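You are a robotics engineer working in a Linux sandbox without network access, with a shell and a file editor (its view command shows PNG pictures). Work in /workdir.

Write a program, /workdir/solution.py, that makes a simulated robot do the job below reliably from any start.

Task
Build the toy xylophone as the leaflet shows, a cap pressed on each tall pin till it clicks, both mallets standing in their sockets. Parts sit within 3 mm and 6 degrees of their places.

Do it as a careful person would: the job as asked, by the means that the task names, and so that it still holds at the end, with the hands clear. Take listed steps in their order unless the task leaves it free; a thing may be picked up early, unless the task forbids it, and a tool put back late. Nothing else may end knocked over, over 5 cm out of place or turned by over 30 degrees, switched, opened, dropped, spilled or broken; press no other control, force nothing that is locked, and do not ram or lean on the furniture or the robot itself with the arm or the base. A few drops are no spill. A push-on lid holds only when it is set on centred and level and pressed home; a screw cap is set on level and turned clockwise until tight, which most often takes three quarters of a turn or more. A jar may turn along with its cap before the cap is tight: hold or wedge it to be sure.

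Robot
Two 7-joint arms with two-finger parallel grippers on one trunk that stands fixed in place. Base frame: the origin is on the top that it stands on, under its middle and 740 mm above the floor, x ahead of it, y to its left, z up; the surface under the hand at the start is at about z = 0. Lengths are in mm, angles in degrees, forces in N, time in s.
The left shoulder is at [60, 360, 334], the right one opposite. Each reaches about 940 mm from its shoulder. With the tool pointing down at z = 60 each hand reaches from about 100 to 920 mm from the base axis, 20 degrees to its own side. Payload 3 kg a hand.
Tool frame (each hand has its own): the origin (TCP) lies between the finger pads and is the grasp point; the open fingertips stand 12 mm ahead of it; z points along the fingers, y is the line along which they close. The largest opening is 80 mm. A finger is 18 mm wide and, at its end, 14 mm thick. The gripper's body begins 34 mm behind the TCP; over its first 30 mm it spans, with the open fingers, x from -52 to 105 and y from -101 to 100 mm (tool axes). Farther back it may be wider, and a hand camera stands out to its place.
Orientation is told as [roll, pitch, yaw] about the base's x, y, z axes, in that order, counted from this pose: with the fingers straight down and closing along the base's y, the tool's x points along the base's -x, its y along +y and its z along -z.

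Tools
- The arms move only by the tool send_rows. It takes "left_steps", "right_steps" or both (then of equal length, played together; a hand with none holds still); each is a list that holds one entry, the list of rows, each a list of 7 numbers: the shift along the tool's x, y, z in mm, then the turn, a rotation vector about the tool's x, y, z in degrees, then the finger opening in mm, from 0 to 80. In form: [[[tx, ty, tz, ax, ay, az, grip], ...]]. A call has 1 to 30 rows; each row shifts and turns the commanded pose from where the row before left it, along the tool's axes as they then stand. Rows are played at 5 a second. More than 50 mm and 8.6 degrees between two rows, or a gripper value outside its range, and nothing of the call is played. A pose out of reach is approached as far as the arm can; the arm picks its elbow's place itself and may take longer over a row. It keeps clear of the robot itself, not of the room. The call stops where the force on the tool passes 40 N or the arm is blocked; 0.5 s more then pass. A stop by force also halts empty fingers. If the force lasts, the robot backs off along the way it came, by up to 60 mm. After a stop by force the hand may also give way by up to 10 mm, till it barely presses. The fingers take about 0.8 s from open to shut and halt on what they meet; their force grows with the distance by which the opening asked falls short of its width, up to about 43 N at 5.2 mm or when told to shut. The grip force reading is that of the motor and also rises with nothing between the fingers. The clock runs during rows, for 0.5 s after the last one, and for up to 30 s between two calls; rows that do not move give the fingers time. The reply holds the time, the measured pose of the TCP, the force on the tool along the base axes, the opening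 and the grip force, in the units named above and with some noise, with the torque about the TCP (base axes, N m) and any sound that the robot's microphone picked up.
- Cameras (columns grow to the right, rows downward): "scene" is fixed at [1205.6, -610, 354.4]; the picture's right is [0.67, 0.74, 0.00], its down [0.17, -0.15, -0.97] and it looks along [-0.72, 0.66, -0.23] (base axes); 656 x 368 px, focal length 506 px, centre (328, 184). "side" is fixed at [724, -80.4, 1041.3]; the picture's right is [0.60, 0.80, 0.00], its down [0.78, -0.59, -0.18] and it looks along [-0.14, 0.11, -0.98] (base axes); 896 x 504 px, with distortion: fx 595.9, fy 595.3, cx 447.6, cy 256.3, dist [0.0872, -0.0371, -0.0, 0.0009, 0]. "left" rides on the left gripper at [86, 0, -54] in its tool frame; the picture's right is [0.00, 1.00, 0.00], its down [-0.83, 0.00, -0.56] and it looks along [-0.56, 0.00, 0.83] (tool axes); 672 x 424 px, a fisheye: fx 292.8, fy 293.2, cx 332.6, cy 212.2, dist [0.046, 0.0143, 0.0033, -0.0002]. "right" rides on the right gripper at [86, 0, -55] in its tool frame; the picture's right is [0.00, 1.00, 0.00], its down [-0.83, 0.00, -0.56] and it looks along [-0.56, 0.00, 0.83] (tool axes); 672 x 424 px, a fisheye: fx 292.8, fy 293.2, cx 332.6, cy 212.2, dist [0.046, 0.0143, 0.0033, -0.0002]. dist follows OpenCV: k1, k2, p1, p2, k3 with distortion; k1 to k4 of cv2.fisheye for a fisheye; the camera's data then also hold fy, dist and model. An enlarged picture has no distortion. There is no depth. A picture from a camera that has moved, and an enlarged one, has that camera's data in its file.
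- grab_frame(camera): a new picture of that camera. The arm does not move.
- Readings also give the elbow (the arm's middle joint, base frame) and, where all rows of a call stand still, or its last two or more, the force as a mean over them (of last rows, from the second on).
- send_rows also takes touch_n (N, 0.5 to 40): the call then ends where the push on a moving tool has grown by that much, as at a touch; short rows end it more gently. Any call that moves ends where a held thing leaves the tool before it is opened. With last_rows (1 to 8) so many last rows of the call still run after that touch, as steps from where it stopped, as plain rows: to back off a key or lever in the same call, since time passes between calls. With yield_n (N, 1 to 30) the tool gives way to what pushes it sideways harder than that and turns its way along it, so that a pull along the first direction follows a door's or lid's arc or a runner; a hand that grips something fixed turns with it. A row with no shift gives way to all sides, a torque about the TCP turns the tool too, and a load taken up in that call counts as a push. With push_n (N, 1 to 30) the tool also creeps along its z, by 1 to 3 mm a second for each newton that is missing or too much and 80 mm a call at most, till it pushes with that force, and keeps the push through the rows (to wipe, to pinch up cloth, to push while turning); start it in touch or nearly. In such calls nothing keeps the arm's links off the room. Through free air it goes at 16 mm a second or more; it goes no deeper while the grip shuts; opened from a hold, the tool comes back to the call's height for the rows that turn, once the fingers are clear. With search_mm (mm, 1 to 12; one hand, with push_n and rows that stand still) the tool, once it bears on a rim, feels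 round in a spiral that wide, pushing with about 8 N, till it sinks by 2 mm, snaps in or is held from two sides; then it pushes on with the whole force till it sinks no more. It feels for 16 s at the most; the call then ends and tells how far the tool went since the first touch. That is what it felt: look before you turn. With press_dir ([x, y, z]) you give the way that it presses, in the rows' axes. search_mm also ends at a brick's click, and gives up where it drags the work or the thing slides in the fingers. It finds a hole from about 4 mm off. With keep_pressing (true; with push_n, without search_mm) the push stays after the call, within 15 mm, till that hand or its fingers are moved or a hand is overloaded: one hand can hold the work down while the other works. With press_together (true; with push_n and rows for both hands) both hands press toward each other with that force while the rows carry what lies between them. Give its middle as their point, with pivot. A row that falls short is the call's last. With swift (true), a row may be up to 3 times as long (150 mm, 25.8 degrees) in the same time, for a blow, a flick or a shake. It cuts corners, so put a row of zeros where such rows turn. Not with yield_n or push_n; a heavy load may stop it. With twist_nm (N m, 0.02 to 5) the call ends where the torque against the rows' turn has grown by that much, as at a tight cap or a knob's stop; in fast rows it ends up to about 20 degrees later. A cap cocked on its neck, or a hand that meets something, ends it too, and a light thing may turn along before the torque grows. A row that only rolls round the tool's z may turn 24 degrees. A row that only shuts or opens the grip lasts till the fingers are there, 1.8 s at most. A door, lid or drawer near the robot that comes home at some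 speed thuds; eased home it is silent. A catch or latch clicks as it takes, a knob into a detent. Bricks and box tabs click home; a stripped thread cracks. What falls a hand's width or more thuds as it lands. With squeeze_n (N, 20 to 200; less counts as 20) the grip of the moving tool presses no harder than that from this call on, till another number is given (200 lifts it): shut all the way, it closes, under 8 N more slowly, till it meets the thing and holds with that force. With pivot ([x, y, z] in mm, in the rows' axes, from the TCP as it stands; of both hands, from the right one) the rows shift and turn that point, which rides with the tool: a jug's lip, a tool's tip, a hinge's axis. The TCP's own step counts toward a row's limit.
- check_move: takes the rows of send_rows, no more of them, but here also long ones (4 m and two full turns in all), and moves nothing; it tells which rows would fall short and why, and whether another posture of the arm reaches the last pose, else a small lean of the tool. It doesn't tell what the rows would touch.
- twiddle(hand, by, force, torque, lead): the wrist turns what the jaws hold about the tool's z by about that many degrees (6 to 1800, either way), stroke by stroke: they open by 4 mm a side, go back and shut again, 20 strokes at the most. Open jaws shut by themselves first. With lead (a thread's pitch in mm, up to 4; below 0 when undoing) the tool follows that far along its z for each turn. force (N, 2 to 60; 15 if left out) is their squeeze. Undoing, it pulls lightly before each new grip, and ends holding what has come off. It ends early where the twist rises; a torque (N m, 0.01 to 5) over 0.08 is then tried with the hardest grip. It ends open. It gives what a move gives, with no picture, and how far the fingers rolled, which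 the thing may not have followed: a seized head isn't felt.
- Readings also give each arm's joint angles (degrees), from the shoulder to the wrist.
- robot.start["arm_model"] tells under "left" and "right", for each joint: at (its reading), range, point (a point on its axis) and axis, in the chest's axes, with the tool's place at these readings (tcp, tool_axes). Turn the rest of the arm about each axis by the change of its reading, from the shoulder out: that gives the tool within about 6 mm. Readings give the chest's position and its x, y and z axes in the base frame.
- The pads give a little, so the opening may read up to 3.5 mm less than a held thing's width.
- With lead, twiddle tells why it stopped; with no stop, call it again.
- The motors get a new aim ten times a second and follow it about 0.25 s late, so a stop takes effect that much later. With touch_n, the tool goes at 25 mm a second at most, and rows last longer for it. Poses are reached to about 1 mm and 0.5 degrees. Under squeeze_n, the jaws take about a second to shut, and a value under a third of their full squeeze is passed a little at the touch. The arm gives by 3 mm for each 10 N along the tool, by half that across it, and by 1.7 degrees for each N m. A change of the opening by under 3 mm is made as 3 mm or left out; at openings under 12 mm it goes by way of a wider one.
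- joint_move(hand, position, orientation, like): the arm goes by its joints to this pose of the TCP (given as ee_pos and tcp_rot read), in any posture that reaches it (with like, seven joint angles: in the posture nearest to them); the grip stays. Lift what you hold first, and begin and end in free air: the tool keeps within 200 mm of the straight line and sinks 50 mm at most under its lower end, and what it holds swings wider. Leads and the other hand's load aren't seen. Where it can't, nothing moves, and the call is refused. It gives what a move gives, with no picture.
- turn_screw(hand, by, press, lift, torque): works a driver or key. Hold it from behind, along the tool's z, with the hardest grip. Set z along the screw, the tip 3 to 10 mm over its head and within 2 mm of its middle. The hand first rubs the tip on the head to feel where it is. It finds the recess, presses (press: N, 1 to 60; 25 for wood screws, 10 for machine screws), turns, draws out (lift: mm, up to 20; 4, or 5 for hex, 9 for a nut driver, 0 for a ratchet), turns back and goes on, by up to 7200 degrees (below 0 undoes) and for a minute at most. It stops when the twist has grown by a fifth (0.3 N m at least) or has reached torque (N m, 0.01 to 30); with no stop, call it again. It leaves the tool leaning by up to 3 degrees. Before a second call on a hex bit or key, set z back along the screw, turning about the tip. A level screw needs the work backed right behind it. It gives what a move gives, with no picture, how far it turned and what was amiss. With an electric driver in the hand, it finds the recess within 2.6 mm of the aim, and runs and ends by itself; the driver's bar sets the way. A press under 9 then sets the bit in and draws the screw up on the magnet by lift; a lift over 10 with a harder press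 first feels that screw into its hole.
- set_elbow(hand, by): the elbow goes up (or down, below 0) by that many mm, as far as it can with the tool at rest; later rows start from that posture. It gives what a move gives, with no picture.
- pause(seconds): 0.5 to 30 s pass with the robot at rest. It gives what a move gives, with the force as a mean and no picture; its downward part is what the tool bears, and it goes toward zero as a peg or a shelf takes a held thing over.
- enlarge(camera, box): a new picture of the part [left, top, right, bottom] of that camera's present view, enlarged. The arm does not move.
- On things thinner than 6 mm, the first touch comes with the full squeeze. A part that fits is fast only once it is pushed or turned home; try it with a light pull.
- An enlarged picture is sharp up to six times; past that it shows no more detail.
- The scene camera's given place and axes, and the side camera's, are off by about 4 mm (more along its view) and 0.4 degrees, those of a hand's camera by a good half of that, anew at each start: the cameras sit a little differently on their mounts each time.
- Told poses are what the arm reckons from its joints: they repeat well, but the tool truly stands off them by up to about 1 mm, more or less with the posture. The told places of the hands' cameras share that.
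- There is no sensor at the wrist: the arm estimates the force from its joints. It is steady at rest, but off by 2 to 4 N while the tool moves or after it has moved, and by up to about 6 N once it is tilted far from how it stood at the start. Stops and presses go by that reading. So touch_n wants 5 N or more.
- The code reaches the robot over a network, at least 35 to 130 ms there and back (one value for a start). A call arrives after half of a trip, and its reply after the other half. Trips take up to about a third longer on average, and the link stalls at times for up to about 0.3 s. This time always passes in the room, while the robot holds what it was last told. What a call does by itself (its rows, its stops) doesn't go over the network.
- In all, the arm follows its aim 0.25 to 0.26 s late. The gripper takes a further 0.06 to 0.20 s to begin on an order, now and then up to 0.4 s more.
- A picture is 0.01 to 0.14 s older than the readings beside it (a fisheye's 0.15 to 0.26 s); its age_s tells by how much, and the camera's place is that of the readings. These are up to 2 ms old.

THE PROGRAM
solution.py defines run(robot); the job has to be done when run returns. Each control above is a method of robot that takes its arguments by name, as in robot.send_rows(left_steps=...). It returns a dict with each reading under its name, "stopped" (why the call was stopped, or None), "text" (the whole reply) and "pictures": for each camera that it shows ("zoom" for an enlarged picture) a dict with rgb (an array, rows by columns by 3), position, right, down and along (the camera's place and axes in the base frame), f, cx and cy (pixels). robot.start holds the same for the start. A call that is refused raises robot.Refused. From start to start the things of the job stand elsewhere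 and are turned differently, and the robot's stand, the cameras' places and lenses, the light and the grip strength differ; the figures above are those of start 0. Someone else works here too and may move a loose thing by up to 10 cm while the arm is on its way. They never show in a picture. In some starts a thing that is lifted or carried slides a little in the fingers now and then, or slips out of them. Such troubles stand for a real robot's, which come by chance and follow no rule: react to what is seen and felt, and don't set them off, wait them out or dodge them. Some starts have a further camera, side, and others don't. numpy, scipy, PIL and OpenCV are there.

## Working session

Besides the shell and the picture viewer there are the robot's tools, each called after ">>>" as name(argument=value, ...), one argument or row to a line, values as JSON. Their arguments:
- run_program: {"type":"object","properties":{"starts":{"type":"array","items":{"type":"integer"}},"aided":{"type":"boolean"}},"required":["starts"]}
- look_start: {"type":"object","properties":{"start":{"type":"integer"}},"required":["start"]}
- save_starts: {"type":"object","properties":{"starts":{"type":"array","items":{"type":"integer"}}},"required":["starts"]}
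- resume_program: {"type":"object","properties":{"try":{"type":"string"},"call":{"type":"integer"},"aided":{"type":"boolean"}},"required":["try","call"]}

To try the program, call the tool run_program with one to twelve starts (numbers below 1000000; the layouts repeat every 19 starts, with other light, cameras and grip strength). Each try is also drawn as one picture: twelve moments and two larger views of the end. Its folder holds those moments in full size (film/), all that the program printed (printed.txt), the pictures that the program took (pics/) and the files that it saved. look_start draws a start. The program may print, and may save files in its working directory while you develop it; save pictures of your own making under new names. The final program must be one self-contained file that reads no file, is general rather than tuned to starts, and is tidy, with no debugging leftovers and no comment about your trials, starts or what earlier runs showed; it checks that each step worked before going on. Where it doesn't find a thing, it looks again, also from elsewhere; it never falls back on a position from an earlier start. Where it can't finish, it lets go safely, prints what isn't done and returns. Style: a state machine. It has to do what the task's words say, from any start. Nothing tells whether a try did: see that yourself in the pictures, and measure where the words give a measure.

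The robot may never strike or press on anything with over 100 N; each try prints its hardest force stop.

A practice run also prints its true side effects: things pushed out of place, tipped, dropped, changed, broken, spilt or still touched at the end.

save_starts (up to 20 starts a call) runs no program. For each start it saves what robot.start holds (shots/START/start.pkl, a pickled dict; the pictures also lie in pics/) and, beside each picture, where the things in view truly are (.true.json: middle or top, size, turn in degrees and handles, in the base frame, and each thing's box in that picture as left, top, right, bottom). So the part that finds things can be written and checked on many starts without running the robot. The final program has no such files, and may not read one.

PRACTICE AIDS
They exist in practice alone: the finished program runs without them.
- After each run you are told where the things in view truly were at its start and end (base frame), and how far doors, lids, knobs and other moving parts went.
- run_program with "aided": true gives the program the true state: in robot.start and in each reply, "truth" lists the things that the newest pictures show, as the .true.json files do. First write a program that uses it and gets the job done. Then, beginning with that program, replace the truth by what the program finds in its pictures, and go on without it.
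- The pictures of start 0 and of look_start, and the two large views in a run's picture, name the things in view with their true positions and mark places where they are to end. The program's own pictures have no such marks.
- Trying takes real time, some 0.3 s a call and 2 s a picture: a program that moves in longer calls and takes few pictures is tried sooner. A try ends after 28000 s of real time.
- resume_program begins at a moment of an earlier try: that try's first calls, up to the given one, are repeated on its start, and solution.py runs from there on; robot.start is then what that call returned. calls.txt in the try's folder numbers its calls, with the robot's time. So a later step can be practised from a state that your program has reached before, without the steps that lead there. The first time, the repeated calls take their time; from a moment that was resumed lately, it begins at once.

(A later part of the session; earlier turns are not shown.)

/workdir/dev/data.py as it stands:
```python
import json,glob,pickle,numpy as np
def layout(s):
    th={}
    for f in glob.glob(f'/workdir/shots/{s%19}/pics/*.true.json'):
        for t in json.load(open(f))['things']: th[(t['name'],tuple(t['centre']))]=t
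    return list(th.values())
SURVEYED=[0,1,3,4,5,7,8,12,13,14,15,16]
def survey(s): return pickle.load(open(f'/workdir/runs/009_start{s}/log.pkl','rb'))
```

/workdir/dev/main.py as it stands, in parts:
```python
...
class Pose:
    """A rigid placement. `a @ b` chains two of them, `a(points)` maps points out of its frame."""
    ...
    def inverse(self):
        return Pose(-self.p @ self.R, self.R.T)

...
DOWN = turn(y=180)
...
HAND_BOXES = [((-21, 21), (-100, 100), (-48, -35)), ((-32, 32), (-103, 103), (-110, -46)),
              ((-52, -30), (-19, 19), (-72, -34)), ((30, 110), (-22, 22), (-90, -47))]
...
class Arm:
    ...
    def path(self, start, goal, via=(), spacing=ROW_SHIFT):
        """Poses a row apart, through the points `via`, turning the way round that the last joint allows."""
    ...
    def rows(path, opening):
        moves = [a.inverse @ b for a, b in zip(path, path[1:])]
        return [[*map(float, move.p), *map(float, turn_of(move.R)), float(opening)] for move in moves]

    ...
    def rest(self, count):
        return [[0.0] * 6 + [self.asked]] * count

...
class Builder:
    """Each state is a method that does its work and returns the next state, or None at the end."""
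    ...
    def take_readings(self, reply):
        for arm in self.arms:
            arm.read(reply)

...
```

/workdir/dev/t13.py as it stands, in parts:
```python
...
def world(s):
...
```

```bash
cd /workdir/dev && cat > jumps.py <<'EOF'
import sys,re,glob,ast,numpy as np
for d in sys.argv[1:]:
  for f in sorted(glob.glob(f'/workdir/runs/{d}*/trace.txt')):
    last={};out=[];els=[];lastel={}
    for l in open(f):
        if l.startswith('STATE'): st=l.split()[1]
        m=re.match(r'  #(\d+) (send|set_|join) (l|r) .*-> (\[.*?\]) (\[.*?\]) w .* q (\[.*?\])',l)
        if not m: continue
        n,k,h=int(m.group(1)),m.group(2),m.group(3);p,q=np.array(ast.literal_eval(m.group(4))),np.array(ast.literal_eval(m.group(6)))
        if h in last:
            dq=abs(q-last[h][1])[[0,2,4]].max();dp=np.linalg.norm(p-last[h][0])
            if k=='set_': els.append('%d:%d'%(n,dq));lastel[h]=n
            elif dq>15+dp/3: out.append('#%d %s %s dq%d dp%d p%s q%s->%s (elbow set %s)'%(n,st,h,dq,dp,p.round().astype(int).tolist(),last[h][1].tolist(),q.tolist(),lastel.get(h)))
        last[h]=(p,q)
    print(f.split('/')[-2],'set_elbow',len(els),' '.join(els[:12]));[print('   ',o) for o in out[:5]]
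EOF
python3 jumps.py 018 020 022 | cut -c1-200
```

```text
018_start0 set_elbow 13 5:14 46:46 49:23 68:8 84:24 191:18 212:7 320:9 324:10 493:11 629:0 648:17
018_start1 set_elbow 18 5:0 31:0 46:38 49:11 217:31 317:0 320:14 479:9 511:0 515:0 531:8 631:0
    #554 set_down r dq46 dp13 p[412, -10, 74] q[16, 20, 26, 138, -20, 26, -121]->[43, 21, 0, 134, 26, 31, 50] (elbow set 531)
    #561 choose r dq33 dp0 p[412, -11, 101] q[45, 17, -2, 134, 24, 36, 52]->[29, 16, 15, 138, -9, 27, -84] (elbow set 531)
    #649 hand_over l dq66 dp128 p[521, 99, 163] q[-20, 16, 40, 146, -21, 26, -141]->[-47, 30, 70, 139, 45, 21, -115] (elbow set 635)
    #716 seat_mallet l dq66 dp99 p[435, -96, 187] q[-16, 27, 57, 126, 50, 20, -13]->[22, 21, 30, 117, -16, 47, 10] (elbow set 701)
018_start10 set_elbow 9 5:9 31:0 46:42 49:8 681:10 695:11 711:9 742:17 762:30
    #698 seat_mallet r dq72 dp80 p[471, -13, 188] q[25, 16, 13, 124, 72, 33, -25]->[38, 10, 2, 129, 0, 41, -5] (elbow set 49)
    #745 seat_mallet r dq73 dp56 p[470, 32, 188] q[32, 16, 5, 123, 75, 35, -26]->[49, 14, -5, 123, 2, 43, -3] (elbow set 711)
018_start11 set_elbow 13 5:16 175:9 253:10 256:5 260:10 273:8 286:15 290:10 617:22 621:15 694:0 717:10
    #680 hand_over l dq77 dp162 p[519, 99, 162] q[-4, 14, 18, 145, -8, 26, -163]->[-15, 14, 38, 136, 69, 36, -129] (elbow set 253)
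018_start13 set_elbow 10 5:10 31:25 334:0 371:0 405:15 578:0 597:13 629:0 653:6 656:1
    #581 seat_mallet r dq71 dp102 p[622, 48, 187] q[6, 18, 34, 124, 66, 27, -22]->[30, 34, 8, 91, -5, 54, 0] (elbow set 31)
    #632 seat_mallet r dq76 dp144 p[666, 54, 187] q[22, 17, 16, 123, 72, 32, -25]->[31, 42, 4, 79, -4, 59, -3] (elbow set 597)
018_start14 set_elbow 11 5:14 46:24 49:21 211:0 360:17 427:11 648:0 667:9 700:1 721:34 724:0
    #651 seat_mallet r dq74 dp103 p[458, -30, 187] q[25, 16, 13, 123, 74, 33, -25]->[37, 7, 3, 133, 0, 39, 5] (elbow set 427)
    #703 seat_mallet r dq74 dp78 p[452, 16, 187] q[32, 16, 6, 123, 75, 35, -26]->[47, 11, -4, 128, 1, 41, -6] (elbow set 667)
018_start15 set_elbow 13 5:0 31:20 164:16 167:8 171:16 187:0 220:25 238:23 257:28 270:19 602:13 650:9
    #618 hand_over l dq68 dp129 p[520, 99, 162] q[36, 12, -11, 147, 9, 24, -163]->[26, 12, -4, 135, 77, 44, -133] (elbow set 220)
    #669 hand_over l dq70 dp162 p[520, 99, 162] q[22, 13, -6, 146, 6, 24, -164]->[17, 12, 4, 135, 76, 42, -132] (elbow set 220)
018_start16 set_elbow 23 5:10 31:0 46:25 49:12 53:0 81:1 85:0 116:0 120:0 136:0 165:0 185:0
018_start18 set_elbow 13 5:9 31:0 46:27 49:12 66:8 79:30 180:0 185:3 199:31 215:18 219:7 569:12
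    #602 seat_mallet l dq69 dp115 p[434, -122, 187] q[40, 16, -3, 123, 75, 38, -26]->[64, 21, -12, 113, 6, 47, -6] (elbow set 46)
018_start7 set_elbow 20 5:13 45:46 48:36 346:0 356:2 369:46 377:21 805:30 808:13 827:16 841:17 864:46
    #969 grasp l dq71 dp57 p[160, 118, 44] q[18, -23, 64, 174, 47, 32, -23]->[-53, -9, 134, 171, 46, 13, -24] (elbow set 968)
    #979 grasp l dq60 dp55 p[161, 117, 86] q[-48, -17, 134, 167, 67, 17, -41]->[9, -19, 74, 173, 49, 28, -26] (elbow set 968)
018_start8 set_elbow 18 5:9 31:20 46:30 49:24 228:10 231:21 263:0 267:0 280:9 293:0 306:8 430:14
018_start9 set_elbow 12 5:18 260:19 276:24 321:0 333:9 337:0 433:9 502:0 558:8 568:7 649:6 704:32
020_start11 set_elbow 10 5:16 161:9 255:9 258:5 262:9 278:5 294:7 370:9 580:33 679:9
    #643 hand_over l dq73 dp144 p[520, 111, 151] q[12, 15, 2, 142, 0, 26, -169]->[2, 14, 19, 136, 73, 40, -133] (elbow set 255)
020_start16 set_elbow 22 5:10 31:0 46:24 49:8 53:24 193:0 204:0 220:34 236:5 240:0 268:8 411:8
020_start18 set_elbow 22 5:9 31:0 46:27 49:12 66:9 82:34 189:0 194:3 207:41 223:15 227:0 612:9
    #652 seat_mallet l dq70 dp115 p[437, -123, 187] q[38, 16, -2, 123, 76, 37, -26]->[64, 22, -12, 112, 6, 47, -5] (elbow set 46)
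    #774 seat_mallet l dq80 dp152 p[393, -127, 187] q[29, 16, 9, 123, 74, 34, -25]->[43, 18, 13, 118, -6, 45, 21] (elbow set 667)
020_start2 set_elbow 13 5:17 11:0 46:51 49:19 299:10 486:23 556:6 592:14 607:8 621:9 655:18 658:7
    #606 hand_over l dq76 dp107 p[520, 111, 151] q[-8, 16, 29, 144, -15, 26, -146]->[-33, 21, 54, 137, 61, 30, -127] (elbow set 592)
    #624 seat_mallet r dq75 dp176 p[467, -117, 188] q[39, 16, -2, 123, 76, 37, -26]->[43, 1, -12, 141, 1, 38, 3] (elbow set 556)
    #672 seat_mallet l dq58 dp118 p[467, -72, 188] q[-8, 30, 45, 116, 46, 26, -11]->[23, 20, 25, 116, -12, 47, 6] (elbow set 658)
020_start3 set_elbow 26 5:13 11:0 46:40 49:39 236:0 283:0 297:32 305:16 309:18 337:0 341:0 356:32
    #282 aim r dq19 dp6 p[224, 347, 100] q[37, 77, 70, 69, -61, 81, -118]->[35, 90, 87, 67, -80, 91, -115] (elbow set 236)
    #812 grasp r dq37 dp15 p[129, 172, 14] q[75, 31, 6, 126, -3, 26, -141]->[108, 37, -23, 124, 34, 29, -167] (elbow set 748)
    #835 seat_mallet l dq72 dp85 p[555, 29, 188] q[22, 16, 16, 124, 72, 33, -25]->[35, 18, -2, 116, 0, 46, 0] (elbow set 797)
    #936 seat_mallet l dq66 dp109 p[599, 26, 186] q[35, 16, 2, 123, 75, 36, -26]->[48, 26, -17, 107, 9, 50, -8] (elbow set 848)
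020_start8 set_elbow 18 5:9 31:21 46:30 49:28 206:10 209:24 250:0 254:0 270:8 297:8 643:9 744:27
    #848 grasp l dq41 dp57 p[190, 48, 43] q[21, -3, 48, 164, -28, 23, -54]->[20, 16, 41, 157, -69, 26, -24] (elbow set 744)
022_start42 set_elbow 14 5:0 31:0 62:17 209:7 213:16 241:9 253:0 274:12 291:8 363:8 430:11 563:30
    #714 hand_over l dq68 dp105 p[521, 112, 151] q[34, 14, -10, 144, 8, 25, -163]->[22, 13, -2, 136, 76, 43, -134] (elbow set 253)
022_start43 set_elbow 9 5:9 11:0 32:0 47:45 50:5 54:10 197:0 706:27 758:16
    #690 seat_mallet r dq74 dp75 p[465, -3, 188] q[29, 16, 9, 124, 75, 34, -27]->[42, 10, 0, 128, 1, 42, -4] (elbow set 197)
    #738 seat_mallet r dq74 dp60 p[464, 42, 188] q[18, 17, 20, 124, 71, 32, -24]->[38, 15, 7, 122, -3, 43, 1] (elbow set 706)
022_start44 set_elbow 17 5:11 31:0 332:27 335:8 414:13 427:16 501:19 550:17 649:19 693:8 701:35 704:8
    #692 set_down l dq39 dp62 p[627, 80, 76] q[12, 39, 10, 101, -9, 41, -138]->[51, 39, -26, 108, 26, 39, 40] (elbow set 649)
022_start45 set_elbow 22 5:17 45:44 49:20 53:26 323:12 334:1 344:1 360:31 368:21 726:21 729:9 733:16
022_start46 set_elbow 28 5:7 13:0 32:10 47:46 51:12 160:24 208:31 254:42 272:19 287:14 291:12 330:0
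    #167 grasp l dq50 dp56 p[161, 29, 43] q[29, -3, 46, 166, 7, 16, -68]->[40, 14, 23, 161, -43, 8, -31] (elbow set 47)
    #175 grasp l dq41 dp55 p[161, 30, 85] q[45, 17, 16, 159, -49, 6, -26]->[20, 2, 50, 166, -8, 13, -56] (elbow set 47)
    #185 aim l dq22 dp3 p[349, 64, 100] q[-13, 10, 55, 155, 6, 18, -87]->[2, 9, 40, 153, -16, 20, -63] (elbow set 47)
    #201 set_down l dq43 dp48 p[288, 130, 27] q[-28, 5, 69, 167, -6, 14, -133]->[6, 18, 26, 162, -42, 8, -108] (elbow set 47)
    #205 set_down l dq69 dp70 p[288, 131, 101] q[4, 16, 28, 163, -40, 9, -109]->[-14, -9, 65, 166, 29, 24, -158] (elbow set 47)
022_start47 set_elbow 14 5:13 129:0 133:0 142:0 146:0 280:9 350:0 353:9 371:35 557:13 622:16 696:10
022_start48 set_elbow 13 5:1 31:21 46:33 49:24 113:14 182:9 203:18 231:1 235:19 347:23 736:5 756:33
    #720 seat_mallet r dq73 dp82 p[471, -14, 187] q[29, 16, 9, 123, 73, 35, -24]->[42, 10, -2, 129, 0, 41, -6] (elbow set 182)
    #772 seat_mallet r dq70 dp54 p[472, 31, 188] q[38, 16, -1, 123, 76, 37, -26]->[58, 15, -14, 122, 6, 44, -6] (elbow set 736)
022_start49 set_elbow 12 30:0 166:12 198:17 220:5 284:21 297:6 301:9 626:7 630:9 643:11 699:14 722:13
    #685 hand_over l dq77 dp144 p[520, 110, 151] q[-5, 16, 18, 142, -10, 26, -161]->[-19, 16, 40, 136, 67, 35, -129] (elbow set 220)
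022_start50 set_elbow 7 5:11 31:0 177:0 181:0 209:0 213:0 626:0
    #609 seat_cap l dq19 dp1 p[618, -35, 80] q[28, 43, 8, 95, -8, 43, -55]->[12, 49, 27, 88, -21, 55, -139] (elbow set 213)
022_start54 set_elbow 23 5:40 11:1 46:37 49:7 53:20 216:1 227:3 241:42 257:19 271:0 275:0 288:17
022_start55 set_elbow 6 5:13 362:17 685:13 704:29 721:41 763:9
    #688 seat_mallet r dq71 dp110 p[598, -26, 186] q[21, 16, 17, 124, 73, 31, -26]->[36, 24, -4, 108, 2, 48, 7] (elbow set 5)
    #737 seat_mallet r dq68 dp142 p[643, -20, 186] q[19, 17, 19, 123, 70, 32, -23]->[33, 31, -4, 97, 2, 52, 5] (elbow set 704)
022_start56 set_elbow 26 5:5 13:20 46:37 49:27 67:12 83:13 87:0 125:1 129:0 328:0 458:0 474:48
    #918 grasp r dq83 dp3 p[132, 173, 29] q[70, 32, 11, 126, -9, 26, -138]->[8, 90, 78, 119, -92, 79, -98] (elbow set 907)
    #959 seat_mallet l dq73 dp117 p[434, -121, 187] q[24, 16, 13, 123, 72, 34, -25]->[50, 21, 2, 112, -1, 48, 0] (elbow set 46)
    #1131 choose r dq29 dp1 p[219, 73, 100] q[72, 12, -2, 144, 9, 25, 61]->[43, 13, 24, 144, -6, 25, -107] (elbow set 1040)
    #1164 seat_mallet l dq79 dp151 p[391, -126, 187] q[28, 16, 9, 123, 73, 35, -25]->[43, 18, 13, 118, -6, 46, 21] (elbow set 975)
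```

```bash
cd /workdir && cat > dev/x6.py <<'EOF'


def run(robot):
    b=Builder(robot);L,R=b.arms
    goal=Pose((128.7,172.2,28.3),R.pose.R)
    for d in ((0,0,0),(-1,1,0),(-2,2,0),(-4,0,0),(-4,4,0),(-8,4,0),(-12,12,0),(0,0,0),(0,0,-10),(8,8,0),(20,20,0)):
        g=Pose(goal.p+d,goal.R)
        r=robot.send_rows(right_steps=[R.rows(R.path(R.pose,g,spacing=12),23.6)+R.rest(1)]);b.take_readings(r)
        print(d,r['t'],r['right_ee_pos'],r['right_elbow'],r['right_joint angles'],[l for l in r['text'].splitlines() if not l.startswith(('left','right','chest','t:'))])
        if r['stopped']: break
EOF
cat dev/main.py dev/x6.py > solution.py
```

```text
(no output)
```

>>> resume_program(
  try="022_start56",
  call=917,
)

```text
start 56: the program ran to its end; ended at 718 s after 11 calls; force stops 0; side effects: none; picture: runs/024_start56/film.png
truly, at the start (base frame, mm): xylophone frame middle [512.0, -41.0, 26.0], turned -174.0 degrees; red xylophone bar middle [149.0, 134.0, 5.0], turned -45.0 degrees; orange xylophone bar middle [177.0, 106.0, 5.0], turned -45.0 degrees; yellow xylophone bar middle [212.0, 85.0, 5.0], turned -45.0 degrees; green xylophone bar middle [240.0, 57.0, 5.0], turned -45.0 degrees; teal xylophone bar middle [224.0, 348.0, 5.0], turned -44.0 degrees; blue xylophone bar middle [234.0, 287.0, 5.0], turned -47.0 degrees; purple xylophone bar middle [258.0, 244.0, 5.0], turned -45.0 degrees; pink xylophone bar middle [272.0, 201.0, 5.0], turned -45.0 degrees; xylophone mallet middle [121.0, 163.0, 10.0], turned -45.0 degrees; xylophone mallet middle [106.0, 238.0, 10.0], turned -38.0 degrees; pin cap middle [352.0, 147.0, 8.0], turned 105.0 degrees; pin cap middle [417.0, 186.0, 8.0], turned -114.0 degrees; pin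 cap middle [386.0, 106.0, 8.0], turned 150.0 degrees; pin cap middle [330.0, 252.0, 8.0], turned -57.0 degrees; pin cap middle [301.0, 153.0, 8.0], turned -178.0 degrees
truly, at the end (base frame, mm): xylophone frame middle [512.0, -40.0, 26.0], turned -174.0 degrees; red xylophone bar middle [641.0, -27.0, 35.0], turned 6.0 degrees; orange xylophone bar middle [604.0, -30.0, 35.0], turned -175.0 degrees; yellow xylophone bar middle [567.0, -34.0, 35.0], turned -174.0 degrees; green xylophone bar middle [531.0, -38.0, 35.0], turned 6.0 degrees; teal xylophone bar middle [494.0, -42.0, 35.0], turned -173.0 degrees; blue xylophone bar middle [457.0, -47.0, 35.0], turned -174.0 degrees; purple xylophone bar middle [420.0, -51.0, 35.0], turned 6.0 degrees; pink xylophone bar middle [383.0, -54.0, 35.0], turned 6.0 degrees; xylophone mallet middle [121.0, 163.0, 10.0], turned -45.0 degrees; xylophone mallet middle [106.0, 238.0, 10.0], turned -38.0 degrees; pin cap middle [497.0, -76.0, 49.0], turned 75.0 degrees; pin cap middle [534.0, -74.0, 49.0], turned -139.0 degrees; pin cap middle [608.0, -69.0, 49.0], turned 97.0 degrees; pin cap middle [386.0, -83.0, 49.0], turned -98.0 degrees; pin cap middle [460.0, -78.0, 49.0], turned 142.0 degrees
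(0, 0, 0) 709.6 [128.6, 171.9, 28.4] [127.0, -134.1, 559.9] [69.6, 31.8, 11.5, 126.0, -8.9, 25.8, -137.6] []
(-1, 1, 0) 710.6 [128.6, 171.9, 28.4] [127.0, -134.1, 559.9] [69.6, 31.8, 11.5, 126.0, -8.9, 25.8, -137.6] []
(-2, 2, 0) 711.4 [128.6, 171.9, 28.4] [127.0, -134.1, 559.9] [69.6, 31.8, 11.5, 126.0, -8.9, 25.8, -137.6] []
(-4, 0, 0) 712.1 [128.6, 171.9, 28.4] [127.0, -134.1, 559.9] [69.6, 31.8, 11.5, 126.0, -8.9, 25.8, -137.6] []
(-4, 4, 0) 712.9 [128.6, 171.9, 28.4] [127.0, -134.1, 559.9] [69.6, 31.8, 11.5, 126.0, -8.9, 25.8, -137.6] []
(-8, 4, 0) 713.6 [128.6, 171.9, 28.4] [127.0, -134.1, 559.9] [69.6, 31.8, 11.5, 126.0, -8.9, 25.8, -137.6] []
(-12, 12, 0) 714.4 [128.6, 171.9, 28.4] [127.0, -134.1, 559.9] [69.6, 31.8, 11.5, 126.0, -8.9, 25.8, -137.6] []
(0, 0, 0) 715.3 [128.7, 172.4, 28.0] [127.0, -133.0, 559.1] [69.6, 32.0, 11.5, 125.9, -8.9, 25.8, -137.5] []
(0, 0, -10) 716.3 [128.5, 172.2, 18.5] [128.0, -128.0, 553.2] [69.8, 33.4, 11.2, 125.5, -9.4, 24.8, -137.2] []
(8, 8, 0) 717.0 [128.5, 172.2, 18.5] [128.0, -128.0, 553.2] [69.8, 33.4, 11.2, 125.5, -9.4, 24.8, -137.2] []
(20, 20, 0) 717.8 [128.5, 172.1, 18.5] [128.0, -128.0, 553.2] [69.8, 33.4, 11.2, 125.5, -9.4, 24.8, -137.2] []
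```

```bash
cd /workdir/dev && cat > t21.py <<'EOF'
from t13 import *
sc,arms,pl=world(18)
def P(p,r): return Pose(p,Rotation.from_euler('xyz',r,degrees=True).as_matrix()@DOWN)
def gap(t,c):
    l=t.inverse(c);low,high=np.array(HAND_BOXES,float).transpose(2,0,1)
    o=np.maximum(low-l[:,None],l[:,None]-high);g=np.linalg.norm(np.maximum(o,0),axis=-1);i,j=np.unravel_index(g.argmin(),g.shape);return g.min(),c[i].round(),j
print(arms[0].shoulder,gap(P((128.7,172.4,28),(-.2,-3.5,-134.8)),pl.trunk))
res=[]
for f in glob.glob('/workdir/runs/0[12]*/trace.txt'):
    best={}
    for l in open(f):
        if l.startswith('STATE'): st=l[6:40]
        m=re.match(r'  #(\d+) send (l|r) .*-> (\[.*?\]) (\[.*?\]) w',l)
        if m:
            p=ast.literal_eval(m.group(3))
            if p[0]<330:
                g=gap(P(p,ast.literal_eval(m.group(4))),pl.trunk)
                if g[0]<best.get(st,(34,))[0]: best[st]=(g[0],f.split('/')[-2],m.group(1),m.group(2),m.group(3),m.group(4),g[1].tolist(),g[2],st)
    res+=best.values()
for r in sorted(res)[:22]: print('%.1f'%r[0],*r[1:])
EOF
python3 t21.py; grep -h "other arm" ../runs/02[02]*/trace.txt | grep -o "short by [0-9.]* mm" | awk '{print $3}' | sort -n | head -5 | xargs
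```

```text
[ 59.8 360.  333.9] (np.float64(12.334228391041572), array([ 75., 282., 110.]), np.int64(1))
5.0 020_start16 211 r [231.2, 344.5, 30.0] [0.0, 10.3, 49.6] [134.0, 391.0, 80.0] 1 grasp the teal bar on its pins rig
5.8 022_start54 233 r [232.2, 344.1, 30.3] [-0.2, 9.9, 49.2] [134.0, 391.0, 80.0] 1 grasp the teal bar on its pins rig
6.3 018_start16 203 r [232.5, 344.3, 29.7] [0.2, 10.0, 49.3] [134.0, 391.0, 80.0] 1 grasp the teal bar on its pins rig
6.8 018_start16 184 r [231.9, 341.8, 99.3] [-0.3, 10.0, 49.8] [134.0, 391.0, 170.0] 1 choose the green bar on its pins r
7.8 020_start16 192 r [232.6, 342.7, 101.3] [0.1, 9.9, 49.6] [134.0, 391.0, 170.0] 1 choose the green bar on its pins r
8.5 020_start16 203 r [232.1, 344.3, 100.6] [0.2, 9.9, 49.5] [134.0, 391.0, 170.0] 1 aim the teal bar on its pins right
9.4 018_start16 195 r [232.7, 344.5, 101.3] [0.2, 10.0, 49.3] [134.0, 391.0, 170.0] 1 aim the teal bar on its pins right
9.9 022_start54 226 r [233.0, 344.7, 100.8] [0.2, 10.1, 49.3] [134.0, 391.0, 170.0] 1 aim the teal bar on its pins right
11.0 020_start3 862 r [62.3, 175.0, 103.2] [0.0, -6.7, 32.2] [29.0, 286.0, 170.0] 1 choose a mallet in socket 1 left t
11.1 022_start56 927 r [128.0, 172.3, 99.6] [0.3, -3.3, -134.8] [75.0, 282.0, 200.0] 1 aim a mallet in socket 1 right t=7
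11.1 016_start3 1215 r [65.3, 174.9, 99.5] [0.2, 6.7, -147.9] [29.0, 286.0, 170.0] 1 choose a mallet in socket 1 left t
11.2 018_start16 224 r [244.2, 290.3, 100.3] [0.0, 0.3, 45.4] [138.0, 344.0, 170.0] 1 choose the teal bar on its pins ri
11.6 020_start16 245 r [245.2, 291.8, 29.2] [0.0, -0.1, 45.1] [138.0, 344.0, 110.0] 1 grasp the blue bar on its pins rig
11.7 020_start16 235 r [244.9, 289.7, 99.2] [-0.1, -0.2, 45.3] [138.0, 344.0, 200.0] 1 choose the teal bar on its pins ri
11.8 022_start56 913 r [128.1, 172.3, 32.2] [-0.1, -3.2, -134.8] [75.0, 282.0, 140.0] 1 grasp a mallet in socket 1 right t
11.9 020_start3 808 r [128.2, 172.4, 28.0] [0.0, -3.5, -135.2] [75.0, 282.0, 110.0] 1 grasp a mallet in socket 1 right t
12.0 022_start45 776 r [129.2, 171.7, 98.5] [0.4, -3.6, -134.9] [75.0, 282.0, 200.0] 1 choose a cap on the pink bar's tal
12.4 022_start56 906 r [129.4, 172.0, 98.2] [0.1, -3.5, -134.8] [75.0, 282.0, 200.0] 1 choose a cap on the pink bar's tal
12.5 020_start3 800 r [129.7, 172.0, 99.0] [0.1, -3.6, -134.6] [75.0, 282.0, 200.0] 1 choose a cap on the pink bar's tal
12.5 022_start54 778 r [128.7, 171.9, 99.1] [-0.1, -3.8, -135.1] [75.0, 282.0, 200.0] 1 choose a mallet in socket 1 left t
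12.5 022_start54 278 r [246.6, 291.5, 33.1] [-0.4, -0.2, 44.7] [138.0, 344.0, 140.0] 1 grasp the blue bar on its pins rig
12.5 020_start8 699 r [128.4, 171.1, 42.6] [0.2, -3.4, -134.9] [75.0, 282.0, 140.0] 1 grasp a mallet in socket 1 right t
0.0 0.0 0.0 1.0 1.0
```

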